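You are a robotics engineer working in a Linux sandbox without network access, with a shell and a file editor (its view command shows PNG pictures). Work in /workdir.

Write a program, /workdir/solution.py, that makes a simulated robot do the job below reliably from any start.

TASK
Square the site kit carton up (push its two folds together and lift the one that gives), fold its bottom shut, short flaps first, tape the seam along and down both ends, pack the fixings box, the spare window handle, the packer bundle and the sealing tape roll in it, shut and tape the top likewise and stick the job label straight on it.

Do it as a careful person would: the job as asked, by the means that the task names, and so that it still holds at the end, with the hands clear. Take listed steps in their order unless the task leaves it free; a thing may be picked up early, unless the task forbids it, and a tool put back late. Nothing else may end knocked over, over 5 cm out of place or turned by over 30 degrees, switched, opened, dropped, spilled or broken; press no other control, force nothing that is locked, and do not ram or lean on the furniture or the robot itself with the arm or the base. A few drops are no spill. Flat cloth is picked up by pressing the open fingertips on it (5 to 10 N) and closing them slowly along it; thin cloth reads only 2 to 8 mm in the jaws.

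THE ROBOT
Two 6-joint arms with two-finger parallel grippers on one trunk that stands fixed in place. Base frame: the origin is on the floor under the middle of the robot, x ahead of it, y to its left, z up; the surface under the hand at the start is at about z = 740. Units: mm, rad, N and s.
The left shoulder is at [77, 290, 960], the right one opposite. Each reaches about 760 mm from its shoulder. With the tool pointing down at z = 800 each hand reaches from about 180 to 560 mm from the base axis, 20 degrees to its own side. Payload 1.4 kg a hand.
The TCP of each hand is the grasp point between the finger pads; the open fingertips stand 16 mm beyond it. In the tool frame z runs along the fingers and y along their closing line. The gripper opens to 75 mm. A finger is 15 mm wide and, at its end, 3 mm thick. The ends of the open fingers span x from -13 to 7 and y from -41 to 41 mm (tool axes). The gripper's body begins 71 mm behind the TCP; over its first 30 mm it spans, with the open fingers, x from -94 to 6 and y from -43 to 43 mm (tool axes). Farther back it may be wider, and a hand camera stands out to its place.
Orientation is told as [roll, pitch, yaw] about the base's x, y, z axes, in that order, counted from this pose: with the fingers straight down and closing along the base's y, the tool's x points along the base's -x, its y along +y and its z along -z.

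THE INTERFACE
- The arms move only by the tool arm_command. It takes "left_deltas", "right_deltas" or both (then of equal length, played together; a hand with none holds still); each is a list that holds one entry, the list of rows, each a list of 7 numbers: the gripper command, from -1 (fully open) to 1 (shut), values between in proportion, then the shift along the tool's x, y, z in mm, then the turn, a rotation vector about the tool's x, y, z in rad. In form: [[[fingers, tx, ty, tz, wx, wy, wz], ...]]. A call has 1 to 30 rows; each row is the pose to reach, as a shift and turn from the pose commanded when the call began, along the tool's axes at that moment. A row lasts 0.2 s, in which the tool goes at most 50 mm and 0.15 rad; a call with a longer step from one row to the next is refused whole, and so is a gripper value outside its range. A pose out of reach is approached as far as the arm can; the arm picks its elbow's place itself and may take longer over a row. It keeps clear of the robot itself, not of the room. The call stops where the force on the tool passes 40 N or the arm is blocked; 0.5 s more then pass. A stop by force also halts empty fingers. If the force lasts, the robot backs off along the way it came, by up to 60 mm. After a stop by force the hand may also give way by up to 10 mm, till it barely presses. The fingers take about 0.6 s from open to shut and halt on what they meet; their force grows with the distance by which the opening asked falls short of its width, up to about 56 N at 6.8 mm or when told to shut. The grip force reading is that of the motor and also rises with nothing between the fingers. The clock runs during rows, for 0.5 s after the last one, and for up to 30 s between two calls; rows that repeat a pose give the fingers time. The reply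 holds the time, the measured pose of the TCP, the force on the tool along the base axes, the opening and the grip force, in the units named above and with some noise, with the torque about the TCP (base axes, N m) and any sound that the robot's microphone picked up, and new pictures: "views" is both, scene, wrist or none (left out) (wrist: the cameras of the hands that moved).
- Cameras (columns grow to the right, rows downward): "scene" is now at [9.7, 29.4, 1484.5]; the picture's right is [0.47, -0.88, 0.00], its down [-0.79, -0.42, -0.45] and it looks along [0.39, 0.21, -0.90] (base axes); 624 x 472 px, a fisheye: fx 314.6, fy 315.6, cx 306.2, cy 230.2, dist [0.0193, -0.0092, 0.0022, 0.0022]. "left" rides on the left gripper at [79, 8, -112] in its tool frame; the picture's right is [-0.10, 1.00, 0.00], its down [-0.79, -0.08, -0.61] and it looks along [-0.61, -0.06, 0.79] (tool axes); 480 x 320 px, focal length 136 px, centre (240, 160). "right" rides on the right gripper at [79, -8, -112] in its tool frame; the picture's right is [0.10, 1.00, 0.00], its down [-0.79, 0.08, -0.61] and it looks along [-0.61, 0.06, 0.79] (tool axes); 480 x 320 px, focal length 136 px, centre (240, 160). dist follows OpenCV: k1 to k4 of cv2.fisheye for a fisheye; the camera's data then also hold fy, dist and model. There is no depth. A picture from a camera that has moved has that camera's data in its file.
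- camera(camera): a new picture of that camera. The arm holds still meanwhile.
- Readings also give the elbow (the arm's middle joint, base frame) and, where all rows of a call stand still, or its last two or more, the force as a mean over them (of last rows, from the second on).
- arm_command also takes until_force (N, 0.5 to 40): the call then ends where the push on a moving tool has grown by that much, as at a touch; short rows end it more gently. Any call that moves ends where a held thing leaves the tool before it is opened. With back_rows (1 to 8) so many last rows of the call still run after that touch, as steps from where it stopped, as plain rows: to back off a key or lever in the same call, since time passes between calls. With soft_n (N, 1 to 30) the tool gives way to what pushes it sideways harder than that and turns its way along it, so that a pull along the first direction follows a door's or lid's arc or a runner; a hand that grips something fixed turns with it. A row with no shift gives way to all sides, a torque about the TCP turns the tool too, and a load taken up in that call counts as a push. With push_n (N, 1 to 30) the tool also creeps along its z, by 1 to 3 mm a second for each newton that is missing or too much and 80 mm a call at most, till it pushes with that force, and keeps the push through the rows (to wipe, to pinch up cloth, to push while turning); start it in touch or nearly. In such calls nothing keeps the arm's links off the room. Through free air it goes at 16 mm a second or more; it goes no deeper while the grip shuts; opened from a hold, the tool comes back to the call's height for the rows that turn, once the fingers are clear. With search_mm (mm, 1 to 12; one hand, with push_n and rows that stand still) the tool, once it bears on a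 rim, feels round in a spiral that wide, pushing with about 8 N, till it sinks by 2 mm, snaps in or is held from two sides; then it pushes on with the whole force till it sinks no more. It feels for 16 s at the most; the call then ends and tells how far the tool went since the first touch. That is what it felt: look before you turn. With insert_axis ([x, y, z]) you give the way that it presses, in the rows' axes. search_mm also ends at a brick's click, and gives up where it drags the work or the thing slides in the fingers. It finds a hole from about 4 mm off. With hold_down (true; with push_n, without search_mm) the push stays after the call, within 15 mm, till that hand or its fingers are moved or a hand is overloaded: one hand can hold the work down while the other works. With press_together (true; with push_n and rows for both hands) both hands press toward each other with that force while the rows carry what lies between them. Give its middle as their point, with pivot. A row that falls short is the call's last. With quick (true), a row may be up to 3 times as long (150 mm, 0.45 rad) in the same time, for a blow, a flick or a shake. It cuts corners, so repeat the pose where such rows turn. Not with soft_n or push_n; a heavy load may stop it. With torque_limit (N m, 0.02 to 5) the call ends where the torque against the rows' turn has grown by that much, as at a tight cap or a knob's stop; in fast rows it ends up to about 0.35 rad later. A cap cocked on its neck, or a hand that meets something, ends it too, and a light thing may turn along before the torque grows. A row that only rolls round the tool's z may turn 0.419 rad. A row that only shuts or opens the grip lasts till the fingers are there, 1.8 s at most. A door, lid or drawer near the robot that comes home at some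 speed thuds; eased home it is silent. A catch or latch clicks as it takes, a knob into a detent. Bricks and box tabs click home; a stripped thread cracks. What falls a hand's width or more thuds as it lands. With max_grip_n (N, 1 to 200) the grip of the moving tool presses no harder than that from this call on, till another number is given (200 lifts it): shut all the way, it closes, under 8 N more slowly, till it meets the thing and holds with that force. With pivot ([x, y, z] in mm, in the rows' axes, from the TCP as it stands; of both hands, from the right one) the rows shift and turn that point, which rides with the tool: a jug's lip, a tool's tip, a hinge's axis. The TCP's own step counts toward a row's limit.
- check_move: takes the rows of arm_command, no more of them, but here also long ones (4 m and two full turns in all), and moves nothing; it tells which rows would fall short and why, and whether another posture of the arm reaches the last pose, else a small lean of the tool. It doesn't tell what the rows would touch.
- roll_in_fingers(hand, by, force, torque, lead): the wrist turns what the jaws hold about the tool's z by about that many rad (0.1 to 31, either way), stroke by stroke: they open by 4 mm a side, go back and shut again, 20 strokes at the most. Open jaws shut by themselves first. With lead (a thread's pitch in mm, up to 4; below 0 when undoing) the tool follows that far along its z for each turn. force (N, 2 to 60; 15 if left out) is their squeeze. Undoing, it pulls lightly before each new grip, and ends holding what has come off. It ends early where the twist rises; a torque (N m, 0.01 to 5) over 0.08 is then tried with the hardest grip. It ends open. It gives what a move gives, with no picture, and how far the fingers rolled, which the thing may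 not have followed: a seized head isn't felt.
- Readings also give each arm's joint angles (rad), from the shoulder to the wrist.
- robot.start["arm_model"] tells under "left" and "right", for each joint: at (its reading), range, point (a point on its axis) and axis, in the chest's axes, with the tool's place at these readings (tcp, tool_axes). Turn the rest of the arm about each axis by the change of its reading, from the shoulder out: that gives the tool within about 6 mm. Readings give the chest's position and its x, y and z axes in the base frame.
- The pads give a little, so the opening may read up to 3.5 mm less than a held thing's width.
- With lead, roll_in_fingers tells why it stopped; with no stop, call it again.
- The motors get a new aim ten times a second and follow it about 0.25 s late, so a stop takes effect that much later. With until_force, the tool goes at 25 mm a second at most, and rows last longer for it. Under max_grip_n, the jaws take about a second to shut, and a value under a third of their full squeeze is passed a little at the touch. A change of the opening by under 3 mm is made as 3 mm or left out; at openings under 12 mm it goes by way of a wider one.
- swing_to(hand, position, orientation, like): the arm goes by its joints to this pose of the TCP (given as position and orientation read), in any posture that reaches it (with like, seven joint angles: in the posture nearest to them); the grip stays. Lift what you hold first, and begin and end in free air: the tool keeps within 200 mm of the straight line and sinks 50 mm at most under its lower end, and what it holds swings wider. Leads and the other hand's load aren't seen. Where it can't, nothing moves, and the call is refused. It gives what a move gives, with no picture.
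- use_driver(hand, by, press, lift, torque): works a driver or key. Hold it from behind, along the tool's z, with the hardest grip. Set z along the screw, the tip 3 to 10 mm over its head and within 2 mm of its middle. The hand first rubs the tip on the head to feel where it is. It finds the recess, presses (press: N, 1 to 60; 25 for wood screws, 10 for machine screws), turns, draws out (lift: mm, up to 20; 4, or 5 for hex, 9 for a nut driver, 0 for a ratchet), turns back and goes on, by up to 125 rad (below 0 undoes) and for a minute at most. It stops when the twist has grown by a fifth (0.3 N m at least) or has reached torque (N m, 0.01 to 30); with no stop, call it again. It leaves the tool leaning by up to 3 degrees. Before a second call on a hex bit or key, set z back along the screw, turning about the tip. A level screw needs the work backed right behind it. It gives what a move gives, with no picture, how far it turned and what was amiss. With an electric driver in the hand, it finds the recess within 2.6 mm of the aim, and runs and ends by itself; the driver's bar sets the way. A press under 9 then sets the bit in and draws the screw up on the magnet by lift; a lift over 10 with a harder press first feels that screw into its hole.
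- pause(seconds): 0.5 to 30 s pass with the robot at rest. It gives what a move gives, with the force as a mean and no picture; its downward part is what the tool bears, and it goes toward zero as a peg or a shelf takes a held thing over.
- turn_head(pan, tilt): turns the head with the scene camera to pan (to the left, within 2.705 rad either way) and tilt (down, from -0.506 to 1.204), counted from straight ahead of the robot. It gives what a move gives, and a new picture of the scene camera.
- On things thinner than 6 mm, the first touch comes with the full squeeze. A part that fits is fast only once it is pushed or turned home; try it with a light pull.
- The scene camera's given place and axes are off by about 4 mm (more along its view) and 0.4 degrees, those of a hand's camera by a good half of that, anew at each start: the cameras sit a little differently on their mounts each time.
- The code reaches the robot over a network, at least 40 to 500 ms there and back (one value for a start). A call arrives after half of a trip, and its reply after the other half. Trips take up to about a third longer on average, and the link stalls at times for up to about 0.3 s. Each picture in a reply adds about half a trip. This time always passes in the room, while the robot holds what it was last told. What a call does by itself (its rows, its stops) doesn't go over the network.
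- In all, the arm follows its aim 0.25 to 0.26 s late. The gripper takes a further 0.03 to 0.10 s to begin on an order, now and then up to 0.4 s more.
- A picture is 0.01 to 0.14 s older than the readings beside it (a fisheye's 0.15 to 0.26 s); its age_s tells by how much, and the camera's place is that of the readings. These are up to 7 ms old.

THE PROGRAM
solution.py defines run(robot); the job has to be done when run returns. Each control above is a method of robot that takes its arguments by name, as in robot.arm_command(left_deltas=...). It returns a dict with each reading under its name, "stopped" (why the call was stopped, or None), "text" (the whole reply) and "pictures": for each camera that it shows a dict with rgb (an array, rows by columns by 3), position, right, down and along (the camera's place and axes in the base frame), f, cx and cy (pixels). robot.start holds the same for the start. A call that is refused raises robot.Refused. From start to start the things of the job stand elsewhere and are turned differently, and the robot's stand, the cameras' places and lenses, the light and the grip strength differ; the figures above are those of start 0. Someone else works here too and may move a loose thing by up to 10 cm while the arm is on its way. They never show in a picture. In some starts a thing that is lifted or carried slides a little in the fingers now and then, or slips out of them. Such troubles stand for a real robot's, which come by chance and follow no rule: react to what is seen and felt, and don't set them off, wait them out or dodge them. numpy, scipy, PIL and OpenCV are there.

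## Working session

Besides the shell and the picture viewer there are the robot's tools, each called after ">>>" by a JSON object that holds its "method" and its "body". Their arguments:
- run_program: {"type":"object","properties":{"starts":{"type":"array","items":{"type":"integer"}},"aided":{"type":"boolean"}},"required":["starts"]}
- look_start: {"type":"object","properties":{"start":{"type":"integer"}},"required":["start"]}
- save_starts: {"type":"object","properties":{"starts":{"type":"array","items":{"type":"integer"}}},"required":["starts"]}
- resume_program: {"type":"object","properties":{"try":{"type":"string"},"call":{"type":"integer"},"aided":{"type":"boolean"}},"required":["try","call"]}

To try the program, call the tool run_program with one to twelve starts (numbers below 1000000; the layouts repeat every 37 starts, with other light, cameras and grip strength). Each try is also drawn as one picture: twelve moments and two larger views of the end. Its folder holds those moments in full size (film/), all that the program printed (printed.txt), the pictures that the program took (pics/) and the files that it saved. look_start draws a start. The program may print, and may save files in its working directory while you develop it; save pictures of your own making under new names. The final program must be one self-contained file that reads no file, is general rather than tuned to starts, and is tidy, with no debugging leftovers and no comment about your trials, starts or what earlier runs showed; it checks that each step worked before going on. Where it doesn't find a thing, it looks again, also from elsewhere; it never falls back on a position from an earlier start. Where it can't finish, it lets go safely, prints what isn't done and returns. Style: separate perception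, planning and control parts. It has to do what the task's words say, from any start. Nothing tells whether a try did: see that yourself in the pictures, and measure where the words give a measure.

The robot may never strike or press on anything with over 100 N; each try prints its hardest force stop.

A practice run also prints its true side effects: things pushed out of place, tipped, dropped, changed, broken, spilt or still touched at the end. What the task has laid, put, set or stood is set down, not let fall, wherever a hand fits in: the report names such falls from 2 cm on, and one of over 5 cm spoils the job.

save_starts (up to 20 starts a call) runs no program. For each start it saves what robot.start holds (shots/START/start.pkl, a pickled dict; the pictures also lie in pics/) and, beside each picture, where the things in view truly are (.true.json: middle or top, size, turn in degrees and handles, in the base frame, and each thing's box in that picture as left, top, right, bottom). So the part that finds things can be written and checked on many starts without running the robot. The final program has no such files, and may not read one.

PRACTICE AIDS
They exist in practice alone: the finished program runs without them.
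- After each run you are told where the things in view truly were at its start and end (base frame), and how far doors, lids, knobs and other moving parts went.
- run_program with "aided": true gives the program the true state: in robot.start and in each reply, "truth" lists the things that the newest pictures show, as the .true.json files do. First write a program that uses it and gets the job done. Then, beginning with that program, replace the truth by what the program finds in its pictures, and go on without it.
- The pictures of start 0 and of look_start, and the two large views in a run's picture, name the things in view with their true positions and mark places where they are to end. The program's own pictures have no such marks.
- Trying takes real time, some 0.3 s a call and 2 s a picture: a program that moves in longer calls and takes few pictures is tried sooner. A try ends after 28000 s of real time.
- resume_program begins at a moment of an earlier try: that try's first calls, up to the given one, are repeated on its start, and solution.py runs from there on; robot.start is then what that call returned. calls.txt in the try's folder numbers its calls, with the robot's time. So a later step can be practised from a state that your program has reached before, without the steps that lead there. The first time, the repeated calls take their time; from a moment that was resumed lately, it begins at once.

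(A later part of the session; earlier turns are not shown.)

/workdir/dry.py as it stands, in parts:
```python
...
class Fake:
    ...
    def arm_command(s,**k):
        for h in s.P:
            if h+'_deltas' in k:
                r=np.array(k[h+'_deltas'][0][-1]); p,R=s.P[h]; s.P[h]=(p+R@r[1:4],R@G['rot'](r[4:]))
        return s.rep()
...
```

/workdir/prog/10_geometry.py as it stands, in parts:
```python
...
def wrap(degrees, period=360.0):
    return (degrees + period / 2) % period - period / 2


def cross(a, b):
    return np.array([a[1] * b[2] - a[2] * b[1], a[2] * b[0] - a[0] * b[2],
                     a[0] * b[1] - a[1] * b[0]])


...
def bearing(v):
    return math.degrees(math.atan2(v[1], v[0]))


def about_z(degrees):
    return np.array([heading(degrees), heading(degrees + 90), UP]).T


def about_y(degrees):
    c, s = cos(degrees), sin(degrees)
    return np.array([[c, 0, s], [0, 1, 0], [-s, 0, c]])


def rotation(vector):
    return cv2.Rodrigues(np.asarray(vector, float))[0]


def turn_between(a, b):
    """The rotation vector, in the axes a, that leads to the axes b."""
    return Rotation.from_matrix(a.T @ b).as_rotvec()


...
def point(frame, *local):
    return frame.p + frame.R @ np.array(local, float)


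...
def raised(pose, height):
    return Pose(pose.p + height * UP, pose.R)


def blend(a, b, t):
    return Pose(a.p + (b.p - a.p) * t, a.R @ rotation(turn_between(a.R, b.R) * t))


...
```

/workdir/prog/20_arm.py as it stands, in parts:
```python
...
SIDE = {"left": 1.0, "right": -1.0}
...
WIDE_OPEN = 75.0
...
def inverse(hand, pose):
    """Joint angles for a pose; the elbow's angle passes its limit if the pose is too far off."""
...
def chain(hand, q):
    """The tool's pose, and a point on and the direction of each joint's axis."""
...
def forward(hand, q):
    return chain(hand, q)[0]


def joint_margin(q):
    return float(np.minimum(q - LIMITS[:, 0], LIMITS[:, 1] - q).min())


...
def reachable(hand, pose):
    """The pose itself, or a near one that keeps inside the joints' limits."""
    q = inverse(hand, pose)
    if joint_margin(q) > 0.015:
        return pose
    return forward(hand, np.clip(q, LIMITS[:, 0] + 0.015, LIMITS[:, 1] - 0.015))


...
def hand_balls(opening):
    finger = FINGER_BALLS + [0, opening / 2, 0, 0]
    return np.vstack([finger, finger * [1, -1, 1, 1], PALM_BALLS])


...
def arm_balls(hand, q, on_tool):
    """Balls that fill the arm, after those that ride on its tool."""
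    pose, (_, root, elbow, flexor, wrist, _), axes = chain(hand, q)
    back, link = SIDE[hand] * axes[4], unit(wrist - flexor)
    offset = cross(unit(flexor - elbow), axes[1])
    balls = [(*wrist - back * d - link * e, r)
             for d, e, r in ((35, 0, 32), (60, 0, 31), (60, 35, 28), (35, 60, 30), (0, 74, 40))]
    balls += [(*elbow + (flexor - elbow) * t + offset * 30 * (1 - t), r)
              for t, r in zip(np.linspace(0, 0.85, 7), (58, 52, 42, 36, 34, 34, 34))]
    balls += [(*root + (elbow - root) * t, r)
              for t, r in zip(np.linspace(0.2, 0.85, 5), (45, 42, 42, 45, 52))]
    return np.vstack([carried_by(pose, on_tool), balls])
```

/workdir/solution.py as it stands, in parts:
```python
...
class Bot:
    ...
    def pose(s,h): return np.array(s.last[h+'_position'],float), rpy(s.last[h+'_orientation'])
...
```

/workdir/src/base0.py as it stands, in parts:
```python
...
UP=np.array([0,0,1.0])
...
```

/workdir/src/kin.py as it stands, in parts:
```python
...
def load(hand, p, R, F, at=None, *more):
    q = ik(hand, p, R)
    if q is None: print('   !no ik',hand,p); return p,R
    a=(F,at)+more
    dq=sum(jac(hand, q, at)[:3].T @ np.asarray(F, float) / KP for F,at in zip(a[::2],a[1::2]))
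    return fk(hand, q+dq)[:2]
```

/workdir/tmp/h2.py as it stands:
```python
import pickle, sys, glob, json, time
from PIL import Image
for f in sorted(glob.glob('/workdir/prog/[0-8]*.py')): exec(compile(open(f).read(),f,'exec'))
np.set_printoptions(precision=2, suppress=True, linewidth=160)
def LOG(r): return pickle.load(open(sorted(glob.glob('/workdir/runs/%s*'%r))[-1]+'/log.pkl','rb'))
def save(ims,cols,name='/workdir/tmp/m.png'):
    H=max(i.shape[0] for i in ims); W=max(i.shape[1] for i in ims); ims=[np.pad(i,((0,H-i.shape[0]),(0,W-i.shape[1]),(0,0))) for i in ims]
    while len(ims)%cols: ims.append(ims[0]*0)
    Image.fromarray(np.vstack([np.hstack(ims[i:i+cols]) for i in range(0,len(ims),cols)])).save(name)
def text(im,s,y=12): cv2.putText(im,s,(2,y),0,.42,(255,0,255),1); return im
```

View /workdir/tmp/m.png

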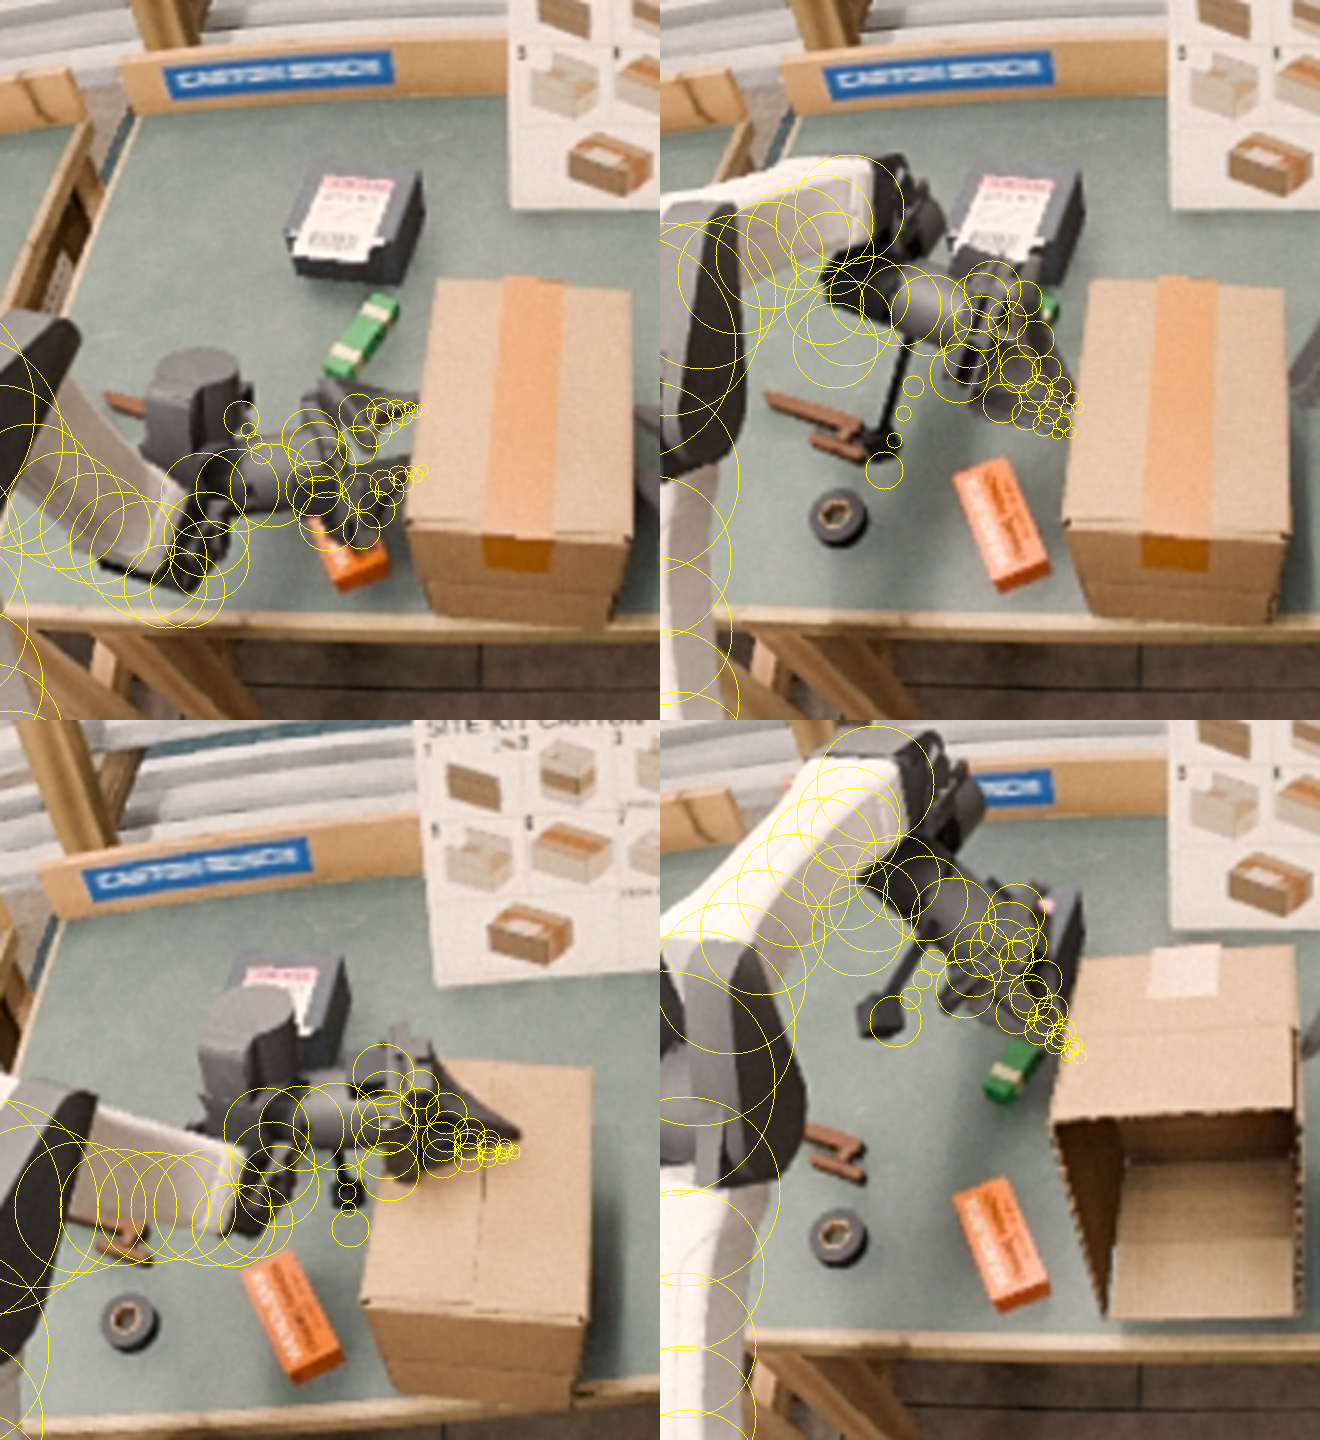

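```bash
cd /workdir; sed -i 's/balls = \[(\*wrist - back \* d - link \* e, r)/balls = [(*wrist + back * d - link * e, r)/' prog/20_arm.py
cat > prog/60_control.py <<'E'
# --------------------------------------------------------------------------------------
# Control
# --------------------------------------------------------------------------------------

class Trouble(Exception):
    """A step did not go as it should."""


class Arms:
    """Moves the hands along paths and keeps track of what they have been told."""

    def __init__(self, robot):
        self.robot = robot
        self.reply = robot.start
        self.told = {hand: self.read(hand) for hand in SIDE}
        self.asked = {hand: self.opening(hand) for hand in SIDE}
        self.heard = ""

    def read(self, hand):
        turn = Rotation.from_euler("xyz", self.reply[hand + "_orientation"]).as_matrix()
        return Pose(np.array(self.reply[hand + "_position"], float), turn @ TOOL_DOWN)

    def opening(self, hand):
        return float(self.reply[hand + "_opening"])

    def swing(self, hand, pose):
        angles = Rotation.from_matrix(pose.R @ TOOL_DOWN).as_euler("xyz")
        self.reply = self.robot.swing_to(hand=hand, position=pose.p.tolist(), orientation=angles.tolist(),
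                                         like=np.insert(inverse(hand, pose), 2, 0.0).tolist())
        self.told[hand] = pose

    def play(self, rows, **options):
        for first in range(0, len(rows), 30):
            part = rows[first:first + 30]
            deltas = {}
            for hand in part[0]:
                p, R = self.told[hand]
                fingers = 1 - 2 * self.asked[hand] / WIDE_OPEN
                deltas[hand + "_deltas"] = [[[fingers, *(R.T @ (row[hand].p - p)).tolist(),
                                              *turn_between(R, row[hand].R).tolist()] for row in part]]
            self.reply = self.robot.arm_command(**deltas, **options)
            self.told.update(part[-1])
            for k in self.reply:
                if "out of reach" in k: print("  OOR", k, self.reply[k])
            if self.reply["stopped"]:
                self.told = {hand: self.read(hand) for hand in SIDE}
                raise Trouble(self.reply["stopped"])

    def move(self, paths, step=25.0, turn=0.1, rest=0):
        last, rows = dict(self.told), []
        for k in range(max(len(path) for path in paths.values())):
            goal = {hand: reachable(hand, path[min(k, len(path) - 1)]) for hand, path in paths.items()}
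            count = math.ceil(max(max(np.linalg.norm(goal[h].p - last[h].p) / step,
                                      np.linalg.norm(turn_between(last[h].R, goal[h].R)) / turn, 1) for h in goal))
            rows += [{h: reachable(h, blend(last[h], goal[h], i / count)) for h in goal} for i in range(1, count + 1)]
            last.update(goal)
        self.play(rows + rows[-1:] * rest)

    def fingers(self, force=None, **openings):
        self.asked.update(openings)
        self.play([{hand: self.told[hand] for hand in openings}] * 5, **({"max_grip_n": force} if force else {}))


E
cat > tmp/exp_err.py <<'E'
import pickle
def run(robot):
    A=Arms(robot); log=[]; T={}
    def snap(c,tag):
        r=robot.camera(camera=c)
        for t in r.get('truth') or []: T[t['name']]=t
        log.append(dict(tag=tag,cam=c,pic=r['pictures'][c],truth=r.get('truth'),last={k:v for k,v in A.reply.items() if k!='pictures'},cmd={h:tuple(p) for h,p in A.told.items()}))
    def jgo(h,pose,rest=0):
        q0,q1=inverse(h,A.told[h]),inverse(h,pose); A.move({h:[forward(h,q0+(q1-q0)*k/8) for k in range(1,9)]},step=40,turn=0.14,rest=rest)
    REST={h:Pose(np.array([130,SIDE[h]*570,1010.]),about_z(SIDE[h]*75)@TOOL_DOWN) for h in SIDE}
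    for h in SIDE: A.swing(h,REST[h])
    for pan,tilt in ((0,1.05),(-0.7,1.05),(0.35,1.05)):
        robot.turn_head(pan=pan,tilt=tilt); snap('scene','survey')
    def grips(h,t,up):
        c=np.array(t['centre'],float); best=[]
        for yaw in (t['yaw'],t['yaw']+180):
            for tl in (0,-15,15,-30,30):
                R=about_z(yaw)@about_y(tl)@TOOL_DOWN; P=Pose(np.r_[c[:2],759]+R@[3,0,0],R)
                best.append((min(joint_margin(inverse(h,P)),joint_margin(inverse(h,raised(P,up))),0.2)-abs(tl)/1000,P))
        return max(best,key=lambda b:b[0])
    for n,h in (('fixings box','left'),('spare window handle','left'),('packer bundle','left'),('sealing tape roll','left'),('job label','left'),('red tape gun','right')):
        m,P=grips(h,T[n],130)
        if n=='job label': P=Pose(np.array(T[n]['centre'])-[150,0,-60],about_y(-60)@TOOL_DOWN); m=joint_margin(inverse(h,P))
        else: P=raised(P,130 if h=='left' else 170)
        if m>0: jgo(h,P,1); snap(h,n)
    for h in SIDE: jgo(h,REST[h])
    rng=np.random.default_rng(0); done=[]
    for h in SIDE:
        n=max((k for k in ('packer bundle','fixings box') if k not in done),key=lambda k:grips(h,T[k],100)[0]); m,P=grips(h,T[n],100); print(h,n,m)
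        if m<0.03: continue
        jgo(h,raised(P,100)); A.move({h:[P]},step=10); A.fingers(**{h:0},force=25); print('open',A.opening(h))
        A.move({h:[raised(P,120)]},step=15); k=0
        while k<36:
            p=np.array([rng.uniform(300,520),SIDE[h]*rng.uniform(-80,300),rng.uniform(900,1000)])
            R=rotation([SIDE[h]*rng.uniform(-1.2,0.3),rng.uniform(-0.9,0.3),0])@about_z(rng.uniform(-100,100))@TOOL_DOWN
            Q=Pose(p,R); q=inverse(h,Q); q0=inverse(h,A.told[h])
            if joint_margin(q)<0.1 or min((lambda B:(B[:,2]-B[:,3]).min())(arm_balls(h,q0+(q-q0)*t,hand_balls(30))) for t in np.linspace(0.2,1,5))<850: continue
            try: jgo(h,Q,2)
            except Trouble as e: print(e); break
            snap(h,'held '+n); log[-1]['pic']=None; k+=1
        jgo(h,raised(P,120)); A.move({h:[raised(P,3)]},step=10); A.fingers(**{h:75}); A.move({h:[raised(P,120)]}); snap(h,'put'); jgo(h,REST[h])
    pickle.dump(log,open('log.pkl','wb'))
E
cat prog/[0-8]*.py tmp/exp_err.py > solution.py
```

```text
(no output)
```

>>> {"method": "run_program", "body": {"starts": [41,45,47,52,60,65], "aided": true}}

```text
start 41: the program ran to its end; ended at 396 s after 187 calls; force stops 0; side effects: none; picture: runs/050_start41/film.png
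truly, at the start (base frame, mm): fixings box middle [346.0, 26.0, 756.0], turned 19.0 degrees; site kit carton inside top [485.0, -124.0, 818.0], turned -83.0 degrees; spare window handle middle [453.0, 103.0, 749.0], turned -98.0 degrees; packer bundle middle [586.0, 239.0, 752.0], turned -13.0 degrees; sealing tape roll middle [355.0, 289.0, 750.0], turned 1.0 degrees; job label middle [600.0, 111.0, 815.0], turned -115.0 degrees; site kit carton left bottom flap middle [441.0, -94.0, 748.0], turned to 0.0 degrees (shut 90.0, open 0.0); site kit carton front bottom flap middle [441.0, -130.0, 742.0], turned to 0.0 degrees (shut 90.0, open 0.0); site kit carton back bottom flap middle [459.0, -278.0, 751.0], turned to 0.0 degrees (shut 90.0, open 0.0); site kit carton left wall middle [523.0, -84.0, 748.0], turned to 2.0 degrees (shut 90.0, open 0.0); site kit carton back wall middle [545.0, -268.0, 751.0], turned to 178.0 degrees (shut 90.0, open 0.0); site kit carton left top flap middle [605.0, -75.0, 748.0], turned to 0.0 degrees (shut 90.0, open 0.0); site kit carton back top flap middle [631.0, -258.0, 751.0], turned to 0.0 degrees (shut 90.0, open 0.0); label feeder middle [624.0, 100.0, 777.0], turned -115.0 degrees
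truly, at the end (base frame, mm): fixings box middle [343.0, 41.0, 756.0], turned 19.0 degrees; site kit carton inside top [485.0, -124.0, 818.0], turned -83.0 degrees; spare window handle middle [453.0, 103.0, 749.0], turned -98.0 degrees; packer bundle middle [586.0, 239.0, 752.0], turned -13.0 degrees; sealing tape roll middle [355.0, 289.0, 750.0], turned 1.0 degrees; job label middle [600.0, 111.0, 815.0], turned -115.0 degrees; red tape gun middle [433.0, -556.0, 769.0], turned 12.0 degrees
truly, parts that move: site kit carton left bottom flap turns from 90 (shut) to 0 (open) degrees: 0 at the start, 0 to 0 on the way, 0 at the end; site kit carton front bottom flap turns from 90 (shut) to 0 (open) degrees: 0 at the start, 0 to 0 on the way, 0 at the end; site kit carton back bottom flap turns from 90 (shut) to 0 (open) degrees: 0 at the start, 0 to 0 on the way, 0 at the end; site kit carton left wall turns from 90 (shut) to 0 (open) degrees: 2 at the start, 2 to 2 on the way, 2 at the end; site kit carton back wall turns from 90 (shut) to 0 (open) degrees: 178 at the start, 178 to 178 on the way, 178 at the end; site kit carton left top flap turns from 90 (shut) to 0 (open) degrees: 0 at the start, 0 to 0 on the way, 0 at the end; site kit carton back top flap turns from 90 (shut) to 0 (open) degrees: 0 at the start, 0 to 0 on the way, 0 at the end; site kit carton front top flap turns from 90 (shut) to 0 (open) degrees: 0 at the start, 0 to 0 on the way, 0 at the end
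left fixings box 0.2
open 49.4
right fixings box 0.2
open 49.4

start 45: the program crashed; ended at 27 s after 16 calls; force stops 0; side effects: none; picture: runs/050_start45/film.png
truly, at the start (base frame, mm): site kit carton middle [397.0, -279.0, 742.0], turned -66.0 degrees; fixings box middle [409.0, -76.0, 756.0], turned -4.0 degrees; site kit carton inside top [359.0, -296.0, 818.0], turned -66.0 degrees; spare window handle middle [449.0, 60.0, 749.0], turned 95.0 degrees; packer bundle middle [594.0, 82.0, 752.0], turned -109.0 degrees; sealing tape roll middle [363.0, 79.0, 750.0], turned -78.0 degrees; job label middle [550.0, -71.0, 815.0], turned -103.0 degrees; site kit carton front bottom flap middle [318.0, -314.0, 742.0], turned to 0.0 degrees (shut 90.0, open 0.0); site kit carton left bottom flap middle [308.0, -280.0, 748.0], turned to 0.0 degrees (shut 90.0, open 0.0); site kit carton back bottom flap middle [379.0, -451.0, 751.0], turned to 0.0 degrees (shut 90.0, open 0.0); site kit carton left wall middle [383.0, -247.0, 748.0], turned to 2.0 degrees (shut 90.0, open 0.0); site kit carton back wall middle [458.0, -416.0, 751.0], turned to 178.0 degrees (shut 90.0, open 0.0); site kit carton left top flap middle [459.0, -214.0, 748.0], turned to 0.0 degrees (shut 90.0, open 0.0); site kit carton front top flap middle [477.0, -244.0, 742.0], turned to 0.0 degrees (shut 90.0, open 0.0); site kit carton back top flap middle [537.0, -382.0, 751.0], turned to 0.0 degrees (shut 90.0, open 0.0); red tape gun middle [501.0, -683.0, 769.0], turned 33.0 degrees
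truly, at the end (base frame, mm): site kit carton middle [397.0, -279.0, 742.0], turned -66.0 degrees; fixings box middle [409.0, -76.0, 756.0], turned -4.0 degrees; site kit carton inside top [359.0, -296.0, 818.0], turned -66.0 degrees; spare window handle middle [449.0, 60.0, 749.0], turned 95.0 degrees; packer bundle middle [594.0, 82.0, 752.0], turned -109.0 degrees; sealing tape roll middle [363.0, 79.0, 750.0], turned -78.0 degrees; job label middle [550.0, -71.0, 815.0], turned -103.0 degrees; site kit carton left top flap middle [459.0, -214.0, 748.0], turned to 0.0 degrees (shut 90.0, open 0.0); label feeder middle [575.0, -76.0, 777.0], turned -103.0 degrees; site kit carton left wall middle [383.0, -247.0, 748.0], turned to 2.0 degrees (shut 90.0, open 0.0); site kit carton front top flap middle [477.0, -244.0, 742.0], turned to 0.0 degrees (shut 90.0, open 0.0); site kit carton left bottom flap middle [308.0, -280.0, 748.0], turned to 0.0 degrees (shut 90.0, open 0.0); site kit carton front bottom flap middle [318.0, -314.0, 742.0], turned to 0.0 degrees (shut 90.0, open 0.0); site kit carton back top flap middle [537.0, -382.0, 751.0], turned to 0.0 degrees (shut 90.0, open 0.0); site kit carton back bottom flap middle [379.0, -451.0, 751.0], turned to 0.0 degrees (shut 90.0, open 0.0); site kit carton back wall middle [458.0, -416.0, 751.0], turned to 178.0 degrees (shut 90.0, open 0.0)
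truly, parts that move: site kit carton front bottom flap turns from 90 (shut) to 0 (open) degrees: 0 at the start, 0 to 0 on the way, 0 at the end; site kit carton left bottom flap turns from 90 (shut) to 0 (open) degrees: 0 at the start, 0 to 0 on the way, 0 at the end; site kit carton back bottom flap turns from 90 (shut) to 0 (open) degrees: 0 at the start, 0 to 0 on the way, 0 at the end; site kit carton left wall turns from 90 (shut) to 0 (open) degrees: 2 at the start, 2 to 2 on the way, 2 at the end; site kit carton back wall turns from 90 (shut) to 0 (open) degrees: 178 at the start, 178 to 178 on the way, 178 at the end; site kit carton left top flap turns from 90 (shut) to 0 (open) degrees: 0 at the start, 0 to 0 on the way, 0 at the end; site kit carton front top flap turns from 90 (shut) to 0 (open) degrees: 0 at the start, 0 to 0 on the way, 0 at the end; site kit carton back top flap turns from 90 (shut) to 0 (open) degrees: 0 at the start, 0 to 0 on the way, 0 at the end
Traceback (most recent call last):
  File "solution.py", line 358, in run
    m,P=grips(h,T[n],130)
                ~^^^
KeyError: 'red tape gun'

start 47: the program crashed; ended at 36 s after 18 calls; force stops 0; side effects: none; picture: runs/050_start47/film.png
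truly, at the start (base frame, mm): site kit carton middle [488.0, -149.0, 742.0], turned -85.0 degrees; fixings box middle [413.0, 76.0, 756.0], turned 142.0 degrees; site kit carton inside top [446.0, -152.0, 818.0], turned -85.0 degrees; spare window handle middle [538.0, 229.0, 749.0], turned -115.0 degrees; packer bundle middle [565.0, 47.0, 752.0], turned -173.0 degrees; sealing tape roll middle [409.0, 235.0, 750.0], turned 126.0 degrees; job label middle [698.0, 167.0, 815.0], turned -103.0 degrees; site kit carton front bottom flap middle [402.0, -156.0, 742.0], turned to 0.0 degrees (shut 90.0, open 0.0); site kit carton left bottom flap middle [403.0, -121.0, 748.0], turned to 0.0 degrees (shut 90.0, open 0.0); site kit carton back bottom flap middle [416.0, -306.0, 751.0], turned to 0.0 degrees (shut 90.0, open 0.0); site kit carton left wall middle [485.0, -114.0, 748.0], turned to 2.0 degrees (shut 90.0, open 0.0); site kit carton back wall middle [502.0, -298.0, 751.0], turned to 178.0 degrees (shut 90.0, open 0.0); site kit carton left top flap middle [567.0, -106.0, 748.0], turned to 0.0 degrees (shut 90.0, open 0.0); site kit carton back top flap middle [588.0, -290.0, 751.0], turned to 0.0 degrees (shut 90.0, open 0.0); red tape gun middle [502.0, -504.0, 769.0], turned -4.0 degrees
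truly, at the end (base frame, mm): fixings box middle [413.0, 76.0, 756.0], turned 142.0 degrees; site kit carton inside top [446.0, -152.0, 818.0], turned -85.0 degrees; spare window handle middle [538.0, 229.0, 749.0], turned -115.0 degrees; packer bundle middle [565.0, 47.0, 752.0], turned -173.0 degrees; sealing tape roll middle [409.0, 235.0, 750.0], turned 126.0 degrees; job label middle [698.0, 167.0, 815.0], turned -103.0 degrees; label feeder middle [723.0, 161.0, 777.0], turned -103.0 degrees; site kit carton left top flap middle [567.0, -106.0, 748.0], turned to 0.0 degrees (shut 90.0, open 0.0); site kit carton left wall middle [485.0, -114.0, 748.0], turned to 2.0 degrees (shut 90.0, open 0.0); site kit carton front top flap middle [574.0, -141.0, 742.0], turned to 0.0 degrees (shut 90.0, open 0.0); site kit carton left bottom flap middle [403.0, -121.0, 748.0], turned to 0.0 degrees (shut 90.0, open 0.0); site kit carton front bottom flap middle [402.0, -156.0, 742.0], turned to 0.0 degrees (shut 90.0, open 0.0); site kit carton right bottom flap middle [423.0, -340.0, 744.0], turned to -0.0 degrees (shut 90.0, open 0.0)
truly, parts that move: site kit carton front bottom flap turns from 90 (shut) to 0 (open) degrees: 0 at the start, 0 to 0 on the way, 0 at the end; site kit carton left bottom flap turns from 90 (shut) to 0 (open) degrees: 0 at the start, 0 to 0 on the way, 0 at the end; site kit carton back bottom flap turns from 90 (shut) to 0 (open) degrees: 0 at the start, 0 to 0 on the way, 0 at the end; site kit carton left wall turns from 90 (shut) to 0 (open) degrees: 2 at the start, 2 to 2 on the way, 2 at the end; site kit carton back wall turns from 90 (shut) to 0 (open) degrees: 178 at the start, 178 to 178 on the way, 178 at the end; site kit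 carton left top flap turns from 90 (shut) to 0 (open) degrees: 0 at the start, 0 to 0 on the way, 0 at the end; site kit carton back top flap turns from 90 (shut) to 0 (open) degrees: 0 at the start, 0 to 0 on the way, 0 at the end; site kit carton front top flap turns from 90 (shut) to 0 (open) degrees: 0 at the start, 0 to 0 on the way, 0 at the end
Traceback (most recent call last):
  File "solution.py", line 358, in run
    m,P=grips(h,T[n],130)
                ~^^^
KeyError: 'red tape gun'

start 52: the program crashed; ended at 24 s after 16 calls; force stops 0; side effects: none; picture: runs/050_start52/film.png
truly, at the start (base frame, mm): fixings box middle [602.0, -21.0, 756.0], turned -34.0 degrees; site kit carton inside top [482.0, -200.0, 818.0], turned -98.0 degrees; spare window handle middle [582.0, 172.0, 749.0], turned 98.0 degrees; packer bundle middle [460.0, 80.0, 752.0], turned -176.0 degrees; sealing tape roll middle [412.0, 233.0, 750.0], turned -54.0 degrees; job label middle [720.0, 67.0, 815.0], turned -84.0 degrees; site kit carton left bottom flap middle [446.0, -160.0, 748.0], turned to 0.0 degrees (shut 90.0, open 0.0); site kit carton front bottom flap middle [438.0, -194.0, 742.0], turned to 0.0 degrees (shut 90.0, open 0.0); site kit carton back bottom flap middle [417.0, -343.0, 751.0], turned to 0.0 degrees (shut 90.0, open 0.0); site kit carton left wall middle [528.0, -171.0, 748.0], turned to 2.0 degrees (shut 90.0, open 0.0); site kit carton back wall middle [502.0, -355.0, 751.0], turned to 178.0 degrees (shut 90.0, open 0.0); site kit carton left top flap middle [610.0, -183.0, 748.0], turned to 0.0 degrees (shut 90.0, open 0.0); site kit carton back top flap middle [588.0, -367.0, 751.0], turned to 0.0 degrees (shut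 90.0, open 0.0)
truly, at the end (base frame, mm): site kit carton middle [523.0, -206.0, 742.0], turned -98.0 degrees; fixings box middle [602.0, -21.0, 756.0], turned -34.0 degrees; site kit carton inside top [482.0, -200.0, 818.0], turned -98.0 degrees; spare window handle middle [582.0, 172.0, 749.0], turned 98.0 degrees; packer bundle middle [460.0, 80.0, 752.0], turned -176.0 degrees; sealing tape roll middle [412.0, 233.0, 750.0], turned -54.0 degrees; job label middle [720.0, 67.0, 815.0], turned -84.0 degrees; label feeder middle [746.0, 70.0, 777.0], turned -84.0 degrees; site kit carton left wall middle [528.0, -171.0, 748.0], turned to 2.0 degrees (shut 90.0, open 0.0); site kit carton left top flap middle [610.0, -183.0, 748.0], turned to 0.0 degrees (shut 90.0, open 0.0); site kit carton left bottom flap middle [446.0, -160.0, 748.0], turned to 0.0 degrees (shut 90.0, open 0.0); site kit carton front top flap middle [609.0, -218.0, 742.0], turned to 0.0 degrees (shut 90.0, open 0.0); site kit carton front bottom flap middle [438.0, -194.0, 742.0], turned to 0.0 degrees (shut 90.0, open 0.0); leaflet middle [841.0, -250.0, 873.0], turned -104.0 degrees; site kit carton right bottom flap middle [416.0, -378.0, 744.0], turned to -0.0 degrees (shut 90.0, open 0.0); site kit carton back bottom flap middle [417.0, -343.0, 751.0], turned to 0.0 degrees (shut 90.0, open 0.0)
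truly, parts that move: site kit carton left bottom flap turns from 90 (shut) to 0 (open) degrees: 0 at the start, 0 to 0 on the way, 0 at the end; site kit carton front bottom flap turns from 90 (shut) to 0 (open) degrees: 0 at the start, 0 to 0 on the way, 0 at the end; site kit carton back bottom flap turns from 90 (shut) to 0 (open) degrees: 0 at the start, 0 to 0 on the way, 0 at the end; site kit carton left wall turns from 90 (shut) to 0 (open) degrees: 2 at the start, 2 to 2 on the way, 2 at the end; site kit carton back wall turns from 90 (shut) to 0 (open) degrees: 178 at the start, 178 to 178 on the way, 178 at the end; site kit carton left top flap turns from 90 (shut) to 0 (open) degrees: 0 at the start, 0 to 0 on the way, 0 at the end; site kit carton back top flap turns from 90 (shut) to 0 (open) degrees: 0 at the start, 0 to 0 on the way, 0 at the end; site kit carton front top flap turns from 90 (shut) to 0 (open) degrees: 0 at the start, 0 to 0 on the way, 0 at the end
Traceback (most recent call last):
  File "solution.py", line 358, in run
    m,P=grips(h,T[n],130)
                ~^^^
KeyError: 'red tape gun'

start 60: the program crashed; ended at 33 s after 18 calls; force stops 0; side effects: none; picture: runs/050_start60/film.png
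truly, at the start (base frame, mm): site kit carton middle [427.0, -237.0, 742.0], turned -99.0 degrees; fixings box middle [346.0, 15.0, 756.0], turned -40.0 degrees; site kit carton inside top [385.0, -230.0, 818.0], turned -99.0 degrees; spare window handle middle [506.0, 10.0, 749.0], turned -98.0 degrees; packer bundle middle [319.0, 144.0, 752.0], turned 62.0 degrees; sealing tape roll middle [459.0, 134.0, 750.0], turned -19.0 degrees; job label middle [617.0, 25.0, 815.0], turned -98.0 degrees; site kit carton left bottom flap middle [350.0, -190.0, 748.0], turned to 0.0 degrees (shut 90.0, open 0.0); site kit carton front bottom flap middle [341.0, -224.0, 742.0], turned to 0.0 degrees (shut 90.0, open 0.0); site kit carton left wall middle [432.0, -202.0, 748.0], turned to 2.0 degrees (shut 90.0, open 0.0); site kit carton back bottom flap middle [318.0, -372.0, 751.0], turned to 0.0 degrees (shut 90.0, open 0.0); site kit carton back wall middle [404.0, -385.0, 751.0], turned to 178.0 degrees (shut 90.0, open 0.0); site kit carton left top flap middle [513.0, -215.0, 748.0], turned to 0.0 degrees (shut 90.0, open 0.0); label feeder middle [642.0, 21.0, 777.0], turned -98.0 degrees; site kit carton back top flap middle [489.0, -398.0, 751.0], turned to 0.0 degrees (shut 90.0, open 0.0)
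truly, at the end (base frame, mm): site kit carton middle [427.0, -237.0, 742.0], turned -99.0 degrees; fixings box middle [346.0, 15.0, 756.0], turned -40.0 degrees; site kit carton inside top [385.0, -230.0, 818.0], turned -99.0 degrees; spare window handle middle [506.0, 10.0, 749.0], turned -98.0 degrees; packer bundle middle [319.0, 144.0, 752.0], turned 62.0 degrees; sealing tape roll middle [459.0, 134.0, 750.0], turned -19.0 degrees; job label middle [617.0, 25.0, 815.0], turned -98.0 degrees; label feeder middle [642.0, 21.0, 777.0], turned -98.0 degrees; site kit carton left wall middle [432.0, -202.0, 748.0], turned to 2.0 degrees (shut 90.0, open 0.0); site kit carton left top flap middle [513.0, -215.0, 748.0], turned to 0.0 degrees (shut 90.0, open 0.0); site kit carton left bottom flap middle [350.0, -190.0, 748.0], turned to 0.0 degrees (shut 90.0, open 0.0); site kit carton front top flap middle [512.0, -250.0, 742.0], turned to 0.0 degrees (shut 90.0, open 0.0); site kit carton front bottom flap middle [341.0, -224.0, 742.0], turned to 0.0 degrees (shut 90.0, open 0.0); site kit carton back bottom flap middle [318.0, -372.0, 751.0], turned to 0.0 degrees (shut 90.0, open 0.0); leaflet middle [740.0, -286.0, 873.0], turned -97.0 degrees; site kit carton back wall middle [404.0, -385.0, 751.0], turned to 178.0 degrees (shut 90.0, open 0.0)
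truly, parts that move: site kit carton left bottom flap turns from 90 (shut) to 0 (open) degrees: 0 at the start, 0 to 0 on the way, 0 at the end; site kit carton front bottom flap turns from 90 (shut) to 0 (open) degrees: 0 at the start, 0 to 0 on the way, 0 at the end; site kit carton left wall turns from 90 (shut) to 0 (open) degrees: 2 at the start, 2 to 2 on the way, 2 at the end; site kit carton back bottom flap turns from 90 (shut) to 0 (open) degrees: 0 at the start, 0 to 0 on the way, 0 at the end; site kit carton back wall turns from 90 (shut) to 0 (open) degrees: 178 at the start, 178 to 178 on the way, 178 at the end; site kit carton left top flap turns from 90 (shut) to 0 (open) degrees: 0 at the start, 0 to 0 on the way, 0 at the end; site kit carton back top flap turns from 90 (shut) to 0 (open) degrees: 0 at the start, 0 to 0 on the way, 0 at the end; site kit carton front top flap turns from 90 (shut) to 0 (open) degrees: 0 at the start, 0 to 0 on the way, 0 at the end
Traceback (most recent call last):
  File "solution.py", line 358, in run
    m,P=grips(h,T[n],130)
                ~^^^
KeyError: 'red tape gun'

start 65: the program ran to its end; ended at 446 s after 174 calls; force stops 0; side effects: none; picture: runs/050_start65/film.png
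truly, at the start (base frame, mm): fixings box middle [412.0, -11.0, 756.0], turned 13.0 degrees; site kit carton inside top [431.0, -185.0, 818.0], turned -128.0 degrees; spare window handle middle [592.0, 187.0, 749.0], turned 28.0 degrees; packer bundle middle [449.0, 184.0, 752.0], turned 68.0 degrees; sealing tape roll middle [348.0, 73.0, 750.0], turned -93.0 degrees; job label middle [580.0, 21.0, 815.0], turned -94.0 degrees; site kit carton back bottom flap middle [303.0, -276.0, 751.0], turned to 0.0 degrees (shut 90.0, open 0.0); site kit carton front bottom flap middle [396.0, -158.0, 742.0], turned to 0.0 degrees (shut 90.0, open 0.0); site kit carton left bottom flap middle [421.0, -133.0, 748.0], turned to 0.0 degrees (shut 90.0, open 0.0); site kit carton back wall middle [371.0, -329.0, 751.0], turned to 178.0 degrees (shut 90.0, open 0.0); site kit carton left wall middle [485.0, -184.0, 748.0], turned to 2.0 degrees (shut 90.0, open 0.0); site kit carton back top flap middle [439.0, -382.0, 751.0], turned to 0.0 degrees (shut 90.0, open 0.0); site kit carton left top flap middle [550.0, -235.0, 748.0], turned to 0.0 degrees (shut 90.0, open 0.0); label feeder middle [606.0, 20.0, 777.0], turned -94.0 degrees
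truly, at the end (base frame, mm): fixings box middle [449.0, -108.0, 764.0], turned -54.0 degrees; site kit carton inside top [431.0, -194.0, 818.0], turned -129.0 degrees; spare window handle middle [592.0, 187.0, 749.0], turned 28.0 degrees; packer bundle middle [448.0, 177.0, 752.0], turned 68.0 degrees; sealing tape roll middle [348.0, 73.0, 750.0], turned -93.0 degrees; job label middle [580.0, 21.0, 815.0], turned -94.0 degrees; site kit carton right wall middle [346.0, -364.0, 744.0], turned to 2.0 degrees (shut 90.0, open 0.0); site kit carton right bottom flap middle [282.0, -312.0, 745.0], turned to 0.4 degrees (shut 90.0, open 0.0); site kit carton back wall middle [368.0, -337.0, 751.0], turned to 178.0 degrees (shut 90.0, open 0.0); site kit carton back bottom flap middle [301.0, -282.0, 751.0], turned to 0.0 degrees (shut 90.0, open 0.0); red tape gun middle [470.0, -625.0, 769.0], turned 33.0 degrees; site kit carton back top flap middle [435.0, -392.0, 751.0], turned to 0.0 degrees (shut 90.0, open 0.0)
truly, parts that move: site kit carton back bottom flap turns from 90 (shut) to 0 (open) degrees: 0 at the start, 0 to 0 on the way, 0 at the end; site kit carton front bottom flap turns from 90 (shut) to 0 (open) degrees: 0 at the start, 0 to 0 on the way, -0 at the end; site kit carton left bottom flap turns from 90 (shut) to 0 (open) degrees: 0 at the start, 0 to 0.4 on the way, 0.4 at the end; site kit carton back wall turns from 90 (shut) to 0 (open) degrees: 178 at the start, 178 to 178 on the way, 178 at the end; site kit carton left wall turns from 90 (shut) to 0 (open) degrees: 2 at the start, 2 to 2 on the way, 2 at the end; site kit carton back top flap turns from 90 (shut) to 0 (open) degrees: 0 at the start, 0 to 0 on the way, 0 at the end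; site kit carton left top flap turns from 90 (shut) to 0 (open) degrees: 0 at the start, 0 to 0 on the way, 0 at the end; site kit carton front top flap turns from 90 (shut) to 0 (open) degrees: 0 at the start, 0 to 0 on the way, 0 at the end
left packer bundle 0.2
open 28.2
right fixings box 0.2
open 49.2
stopped in row 6 (right hand): the held thing left the tool; the commanded pose is now the measured one
```

```bash
cd /workdir; ls runs/050_start47/pics runs/050_start41/pics | head -30; python3 - <<'E'
exec(open('/workdir/tmp/h2.py').read())
fs=sorted(glob.glob('runs/050_start47/pics/*scene.png'))
print(fs); save([np.array(Image.open(f).convert('RGB')) for f in fs[-4:-2]],2)
L=pickle.load(open('runs/050_start41/log.pkl','rb'))
for e in L[:3]: print([t['name'] for t in e['truth'] if 'carton' not in t['name']])
E
```

```text
runs/050_start41/pics:
000_left.json
000_left.png
000_right.json
000_right.png
000_scene.json
000_scene.png
003_scene.json
003_scene.png
004_scene.json
004_scene.png
005_scene.json
005_scene.png
006_scene.json
006_scene.png
007_scene.json
007_scene.png
008_scene.json
008_scene.png
011_left.json
011_left.png
013_left.json
013_left.png
016_left.json
016_left.png
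018_left.json
018_left.png
021_left.json
021_left.png
023_right.json
['runs/050_start47/pics/000_scene.png', 'runs/050_start47/pics/003_scene.png', 'runs/050_start47/pics/004_scene.png', 'runs/050_start47/pics/005_scene.png', 'runs/050_start47/pics/006_scene.png', 'runs/050_start47/pics/007_scene.png', 'runs/050_start47/pics/008_scene.png']
['fixings box', 'spare window handle', 'packer bundle', 'sealing tape roll', 'job label', 'red tape gun']
['fixings box', 'spare window handle', 'packer bundle', 'sealing tape roll', 'job label', 'red tape gun']
['fixings box', 'spare window handle', 'packer bundle', 'sealing tape roll', 'job label', 'red tape gun']
```

View /workdir/tmp/m.png

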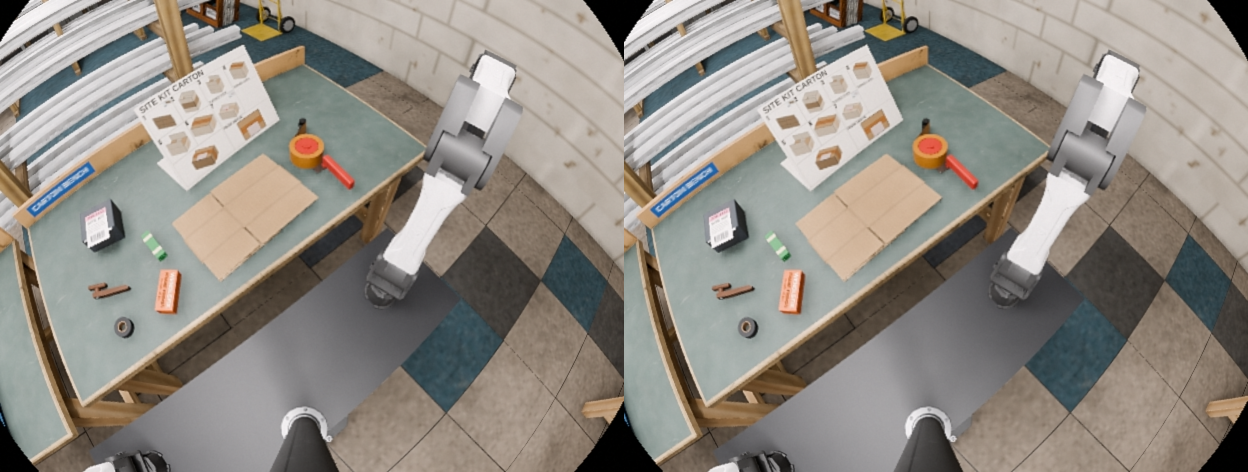

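```bash
cd /workdir; cat > tmp/err.py <<'E'
exec(open('/workdir/tmp/h2.py').read())
from scipy.optimize import least_squares
def data(run,h):
    L=pickle.load(open(run+'/log.pkl','rb')); D=[]
    for e in L:
        if e['tag'].startswith('held') and e['cam']==h:
            t=[t for t in e['truth'] if t['name']==e['tag'][5:]]
            if t: D.append((np.delete(e['last'][h+'_joint angles'],2),np.array(t[0]['centre'],float),e,t[0]))
    return D
def grav(h,q):
    pose,P,A=chain(h,q); pts=[((P[1]+P[2])/2,1.4,1),((P[2]+P[3])/2,1.0,2),(P[3]*.3+P[4]*.7,0.5,3),(P[4],0.35,4),(point(pose,-44,0,-85),0.7,5)]
    return np.array([sum(np.cross(c-P[j],-9.81*m*UP)@A[j] for c,m,l in pts if l>=j)/1000 for j in range(6)])
if __name__=='__main__':
  for run in sorted(glob.glob('runs/05[0-9]_*')):
    for h in SIDE:
        try: D=data(run,h)
        except FileNotFoundError: continue
        if len(D)<20: continue
        G=[grav(h,d[0]) for d in D]
        def res(x,m):
            o=[]
            for (q,c,e,t),g in zip(D,G):
                dq=np.zeros(6)
                if m>=1: dq=dq+x[3:9]/1000
                if m>=2: dq=dq+g*np.r_[0,x[9:14]]/1000
                if m>=3: dq=dq+np.tanh(g/0.1)*np.r_[0,0,0,x[14:17]]/1000
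                o.append(point(forward(h,q+dq),*x[:3])-c)
            return np.r_[np.ravel(o),x[3:]*0.01]
        for m in (0,1,2,3):
            r=least_squares(res,np.zeros(17),args=(m,)); e=r.fun[:-14].reshape(-1,3)
            print(run[5:],h,m,'rms',e.std(0).round(1),'mean',e.mean(0).round(0),'max',np.abs(e).max().round(1),r.x.round(0)[:[3,9,14,17][m]])
E
python3 tmp/err.py
```

```text
050_start41 left 0 rms [2.7 3.1 3.2] mean [-1. -2.  1.] max 10.0 [4. 5. 9.]
050_start41 left 1 rms [1.5 2.8 2.5] mean [-1.  1.  0.] max 6.0 [  3.   3.   8.  -5.  19. -19.  31.   2.  -0.]
050_start41 left 2 rms [1.3 2.7 1.5] mean [-1.  1. -0.] max 5.7 [  3.   3.   9.  -3.  39. -36.  38.   8.   0.  -2.  -0.  29.   1.   0.]
050_start41 left 3 rms [1.3 2.7 1.4] mean [-1.  1. -0.] max 6.0 [  2.   3.   9.  -4.  40. -37.  40.   6.   0.  -2.  -0.  33.  44.  -0.  -4. -12.   0.]
050_start41 right 0 rms [2.  2.4 4. ] mean [ 2. -2. -1.] max 8.2 [-2.  1.  4.]
050_start41 right 1 rms [1.  1.5 2. ] mean [ 1.  0. -0.] max 4.1 [ -4.  -1.  -0.  27.  -5.  14. -28.  32.  -0.]
050_start41 right 2 rms [0.8 1.6 0.8] mean [ 0. -0.  0.] max 3.5 [ -3.  -1.   3.  21. -46.  35. -36.  20.  -0.   3.  -1.   1.  42.   0.]
050_start41 right 3 rms [0.8 1.6 0.8] mean [ 0. -0.  0.] max 3.5 [ -3.  -1.   3.  21. -46.  35. -36.  20.   0.   3.  -1.   1.  42.  -0.   0.  -0.   0.]
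050_start65 left 0 rms [1.  1.9 2.4] mean [ 0. -1.  1.] max 6.3 [ 1.  1. 14.]
050_start65 left 1 rms [0.8 1.4 1.5] mean [-0. -0. -0.] max 4.1 [  0.   1.  13. -10.   7.  -3.   8. -24.   0.]
050_start65 left 2 rms [0.7 1.3 1.4] mean [-0.  0. -0.] max 4.3 [  0.   1.  13.  -9.  12.   3.   6. -21.  -0.  -0.  -2.  12. -15.   0.]
050_start65 left 3 rms [0.7 1.3 1.4] mean [-0.  0. -0.] max 4.1 [  0.   1.  13.  -9.  13.   2.   8. -22.  -0.  -0.  -2.  12.   2.  -0.  -1.  -6.   0.]
050_start65 right 0 rms [2.8 3.1 6. ] mean [ 1. -0.  1.] max 16.3 [ 1. -1. 15.]
050_start65 right 1 rms [2.8 2.8 5.7] mean [ 0. -0. -0.] max 14.7 [  1.  -0.  11.  10.   6.   2. -11.  22.  -1.]
050_start65 right 2 rms [2.8 2.8 5.3] mean [ 0. -0. -0.] max 12.6 [  1.  -1.  14.   5. -41.  -3. -22.  13.   0.   4.   4.   1.  28.   0.]
050_start65 right 3 rms [2.7 2.8 5.3] mean [ 0. -0.  0.] max 12.7 [  1.  -0.  15.   5. -46. -11. -20.  10.   1.   4.   5.   5.  65.  -0.  -4.  -8.   0.]
```

```bash
cd /workdir; cat > tmp/err2.py <<'E'
__name__='x'; exec(open('/workdir/tmp/err.py').read())
for run in sorted(glob.glob('runs/05[0-9]_*')):
    for h in SIDE:
        try: D=data(run,h)
        except FileNotFoundError: continue
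        if len(D)<20: continue
        D=[d for d in D]
        G=[grav(h,d[0]) for d in D]
        def res(x,m):
            o=[]
            for (q,c,e,t),g in zip(D,G):
                dq=np.zeros(6)
                if m>=1: dq=dq+x[6:12]/1000
                if m>=2: dq=dq+g*np.r_[0,x[12:17]]/1000
                P=forward(h,q+dq); O=P.R@rotation(x[3:6]/1000)@TOOL_DOWN
                tl=math.degrees(math.acos(O[2,2])); w=np.hypot(O[0,0],O[1,0])
                o.append(np.r_[point(P,*x[:3])-c,2*w*wrap(bearing(O[:,0])-t['yaw'],180),2*(tl-t['tilt'])])
            return np.r_[np.ravel(o),x[3:]*0.01]
        for m in (0,1,2):
            r=least_squares(res,np.zeros(17),args=(m,),loss='soft_l1',f_scale=3); e=r.fun[:-14].reshape(-1,5)/[1,1,1,2,2]
            print(run[5:],h,m,'rms',np.sqrt((e**2).mean(0)).round(1),r.x.round(0)[:[6,12,17][m]])
E
python3 tmp/err2.py
```

```text
050_start41 left 0 rms [2.6 3.6 3.6 0.9 1.4] [  3.   5.   9. -14.  11.  31.]
050_start41 left 1 rms [2.1 3.1 2.4 0.4 0.6] [  3.   1.   8.   9.   2.  20.  -2.  22. -26.  38.  14. -20.]
050_start41 left 2 rms [1.3 3.  1.4 0.4 0.6] [  3.   1.   8.  14.  -4.  20.  -0.  36. -52.  36.  18. -20.  -1.   3.  24.  -1.   0.]
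050_start41 right 0 rms [2.7 3.4 4.2 0.7 1.4] [ -1.   1.   4. -14.  33. -38.]
050_start41 right 1 rms [1.3 1.5 2.1 0.4 0.4] [ -3.  -1.   0. -18.  49.  -6.  27. -10.  20. -35.  34.  -6.]
050_start41 right 2 rms [0.9 1.5 0.9 0.4 0.5] [ -3.  -0.   3. -15.  51.  -7.  23. -43.  33. -37.  26.  -7.   3.  -1.   2.  29.   0.]
050_start65 left 0 rms [1.  2.1 2.6 0.4 0.6] [  1.   1.  14.  -0. -26.  10.]
050_start65 left 1 rms [0.8 1.4 1.6 0.3 0.5] [  0.   0.  14.  -6. -33.   8.  -8.   3.   3.   1. -19.  -8.]
050_start65 left 2 rms [0.6 1.4 1.5 0.3 0.5] [  0.   0.  14.  -6. -33.   8.  -7.  -1.  -7.  -3. -16.  -8.   0.   2.   8.  -9.   0.]
050_start65 right 0 rms [2.8 3.1 6.2 1.3 3.2] [  1.  -1.  13.  -4.  -1. -25.]
050_start65 right 1 rms [2.8 2.8 6.2 1.1 2.6] [  1.   0.   9. -21.  11.  -7.  17.   4.  -1.  -6.  39.  -7.]
050_start65 right 2 rms [2.8 2.7 6.  1.1 2.5] [  1.  -0.   9. -18.  12.  -6.  18. -12.  -4. -11.  42.  -6.   2.   1.  -0. -18.   0.]
```

>>> {"method": "save_starts", "body": {"starts": [74,75,76,77,78,79,80,81,82,83,84,85,86,87,88,89,90,91,92,93]}}

```text
shots/74: start.pkl, pics/000_scene.true.json, pics/000_right.true.json, pics/000_left.true.json
shots/75: start.pkl, pics/000_scene.true.json, pics/000_right.true.json, pics/000_left.true.json
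shots/76: start.pkl, pics/000_scene.true.json, pics/000_right.true.json, pics/000_left.true.json
shots/77: start.pkl, pics/000_scene.true.json, pics/000_right.true.json, pics/000_left.true.json
shots/78: start.pkl, pics/000_scene.true.json, pics/000_right.true.json, pics/000_left.true.json
shots/79: start.pkl, pics/000_scene.true.json, pics/000_right.true.json, pics/000_left.true.json
shots/80: start.pkl, pics/000_scene.true.json, pics/000_right.true.json, pics/000_left.true.json
shots/81: start.pkl, pics/000_scene.true.json, pics/000_right.true.json, pics/000_left.true.json
shots/82: start.pkl, pics/000_scene.true.json, pics/000_right.true.json, pics/000_left.true.json
shots/83: start.pkl, pics/000_scene.true.json, pics/000_right.true.json, pics/000_left.true.json
shots/84: start.pkl, pics/000_scene.true.json, pics/000_right.true.json, pics/000_left.true.json
shots/85: start.pkl, pics/000_scene.true.json, pics/000_right.true.json, pics/000_left.true.json
shots/86: start.pkl, pics/000_scene.true.json, pics/000_right.true.json, pics/000_left.true.json
shots/87: start.pkl, pics/000_scene.true.json, pics/000_right.true.json, pics/000_left.true.json
shots/88: start.pkl, pics/000_scene.true.json, pics/000_right.true.json, pics/000_left.true.json
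shots/89: start.pkl, pics/000_scene.true.json, pics/000_right.true.json, pics/000_left.true.json
shots/90: start.pkl, pics/000_scene.true.json, pics/000_right.true.json, pics/000_left.true.json
shots/91: start.pkl, pics/000_scene.true.json, pics/000_right.true.json, pics/000_left.true.json
shots/92: start.pkl, pics/000_scene.true.json, pics/000_right.true.json, pics/000_left.true.json
shots/93: start.pkl, pics/000_scene.true.json, pics/000_right.true.json, pics/000_left.true.json
```

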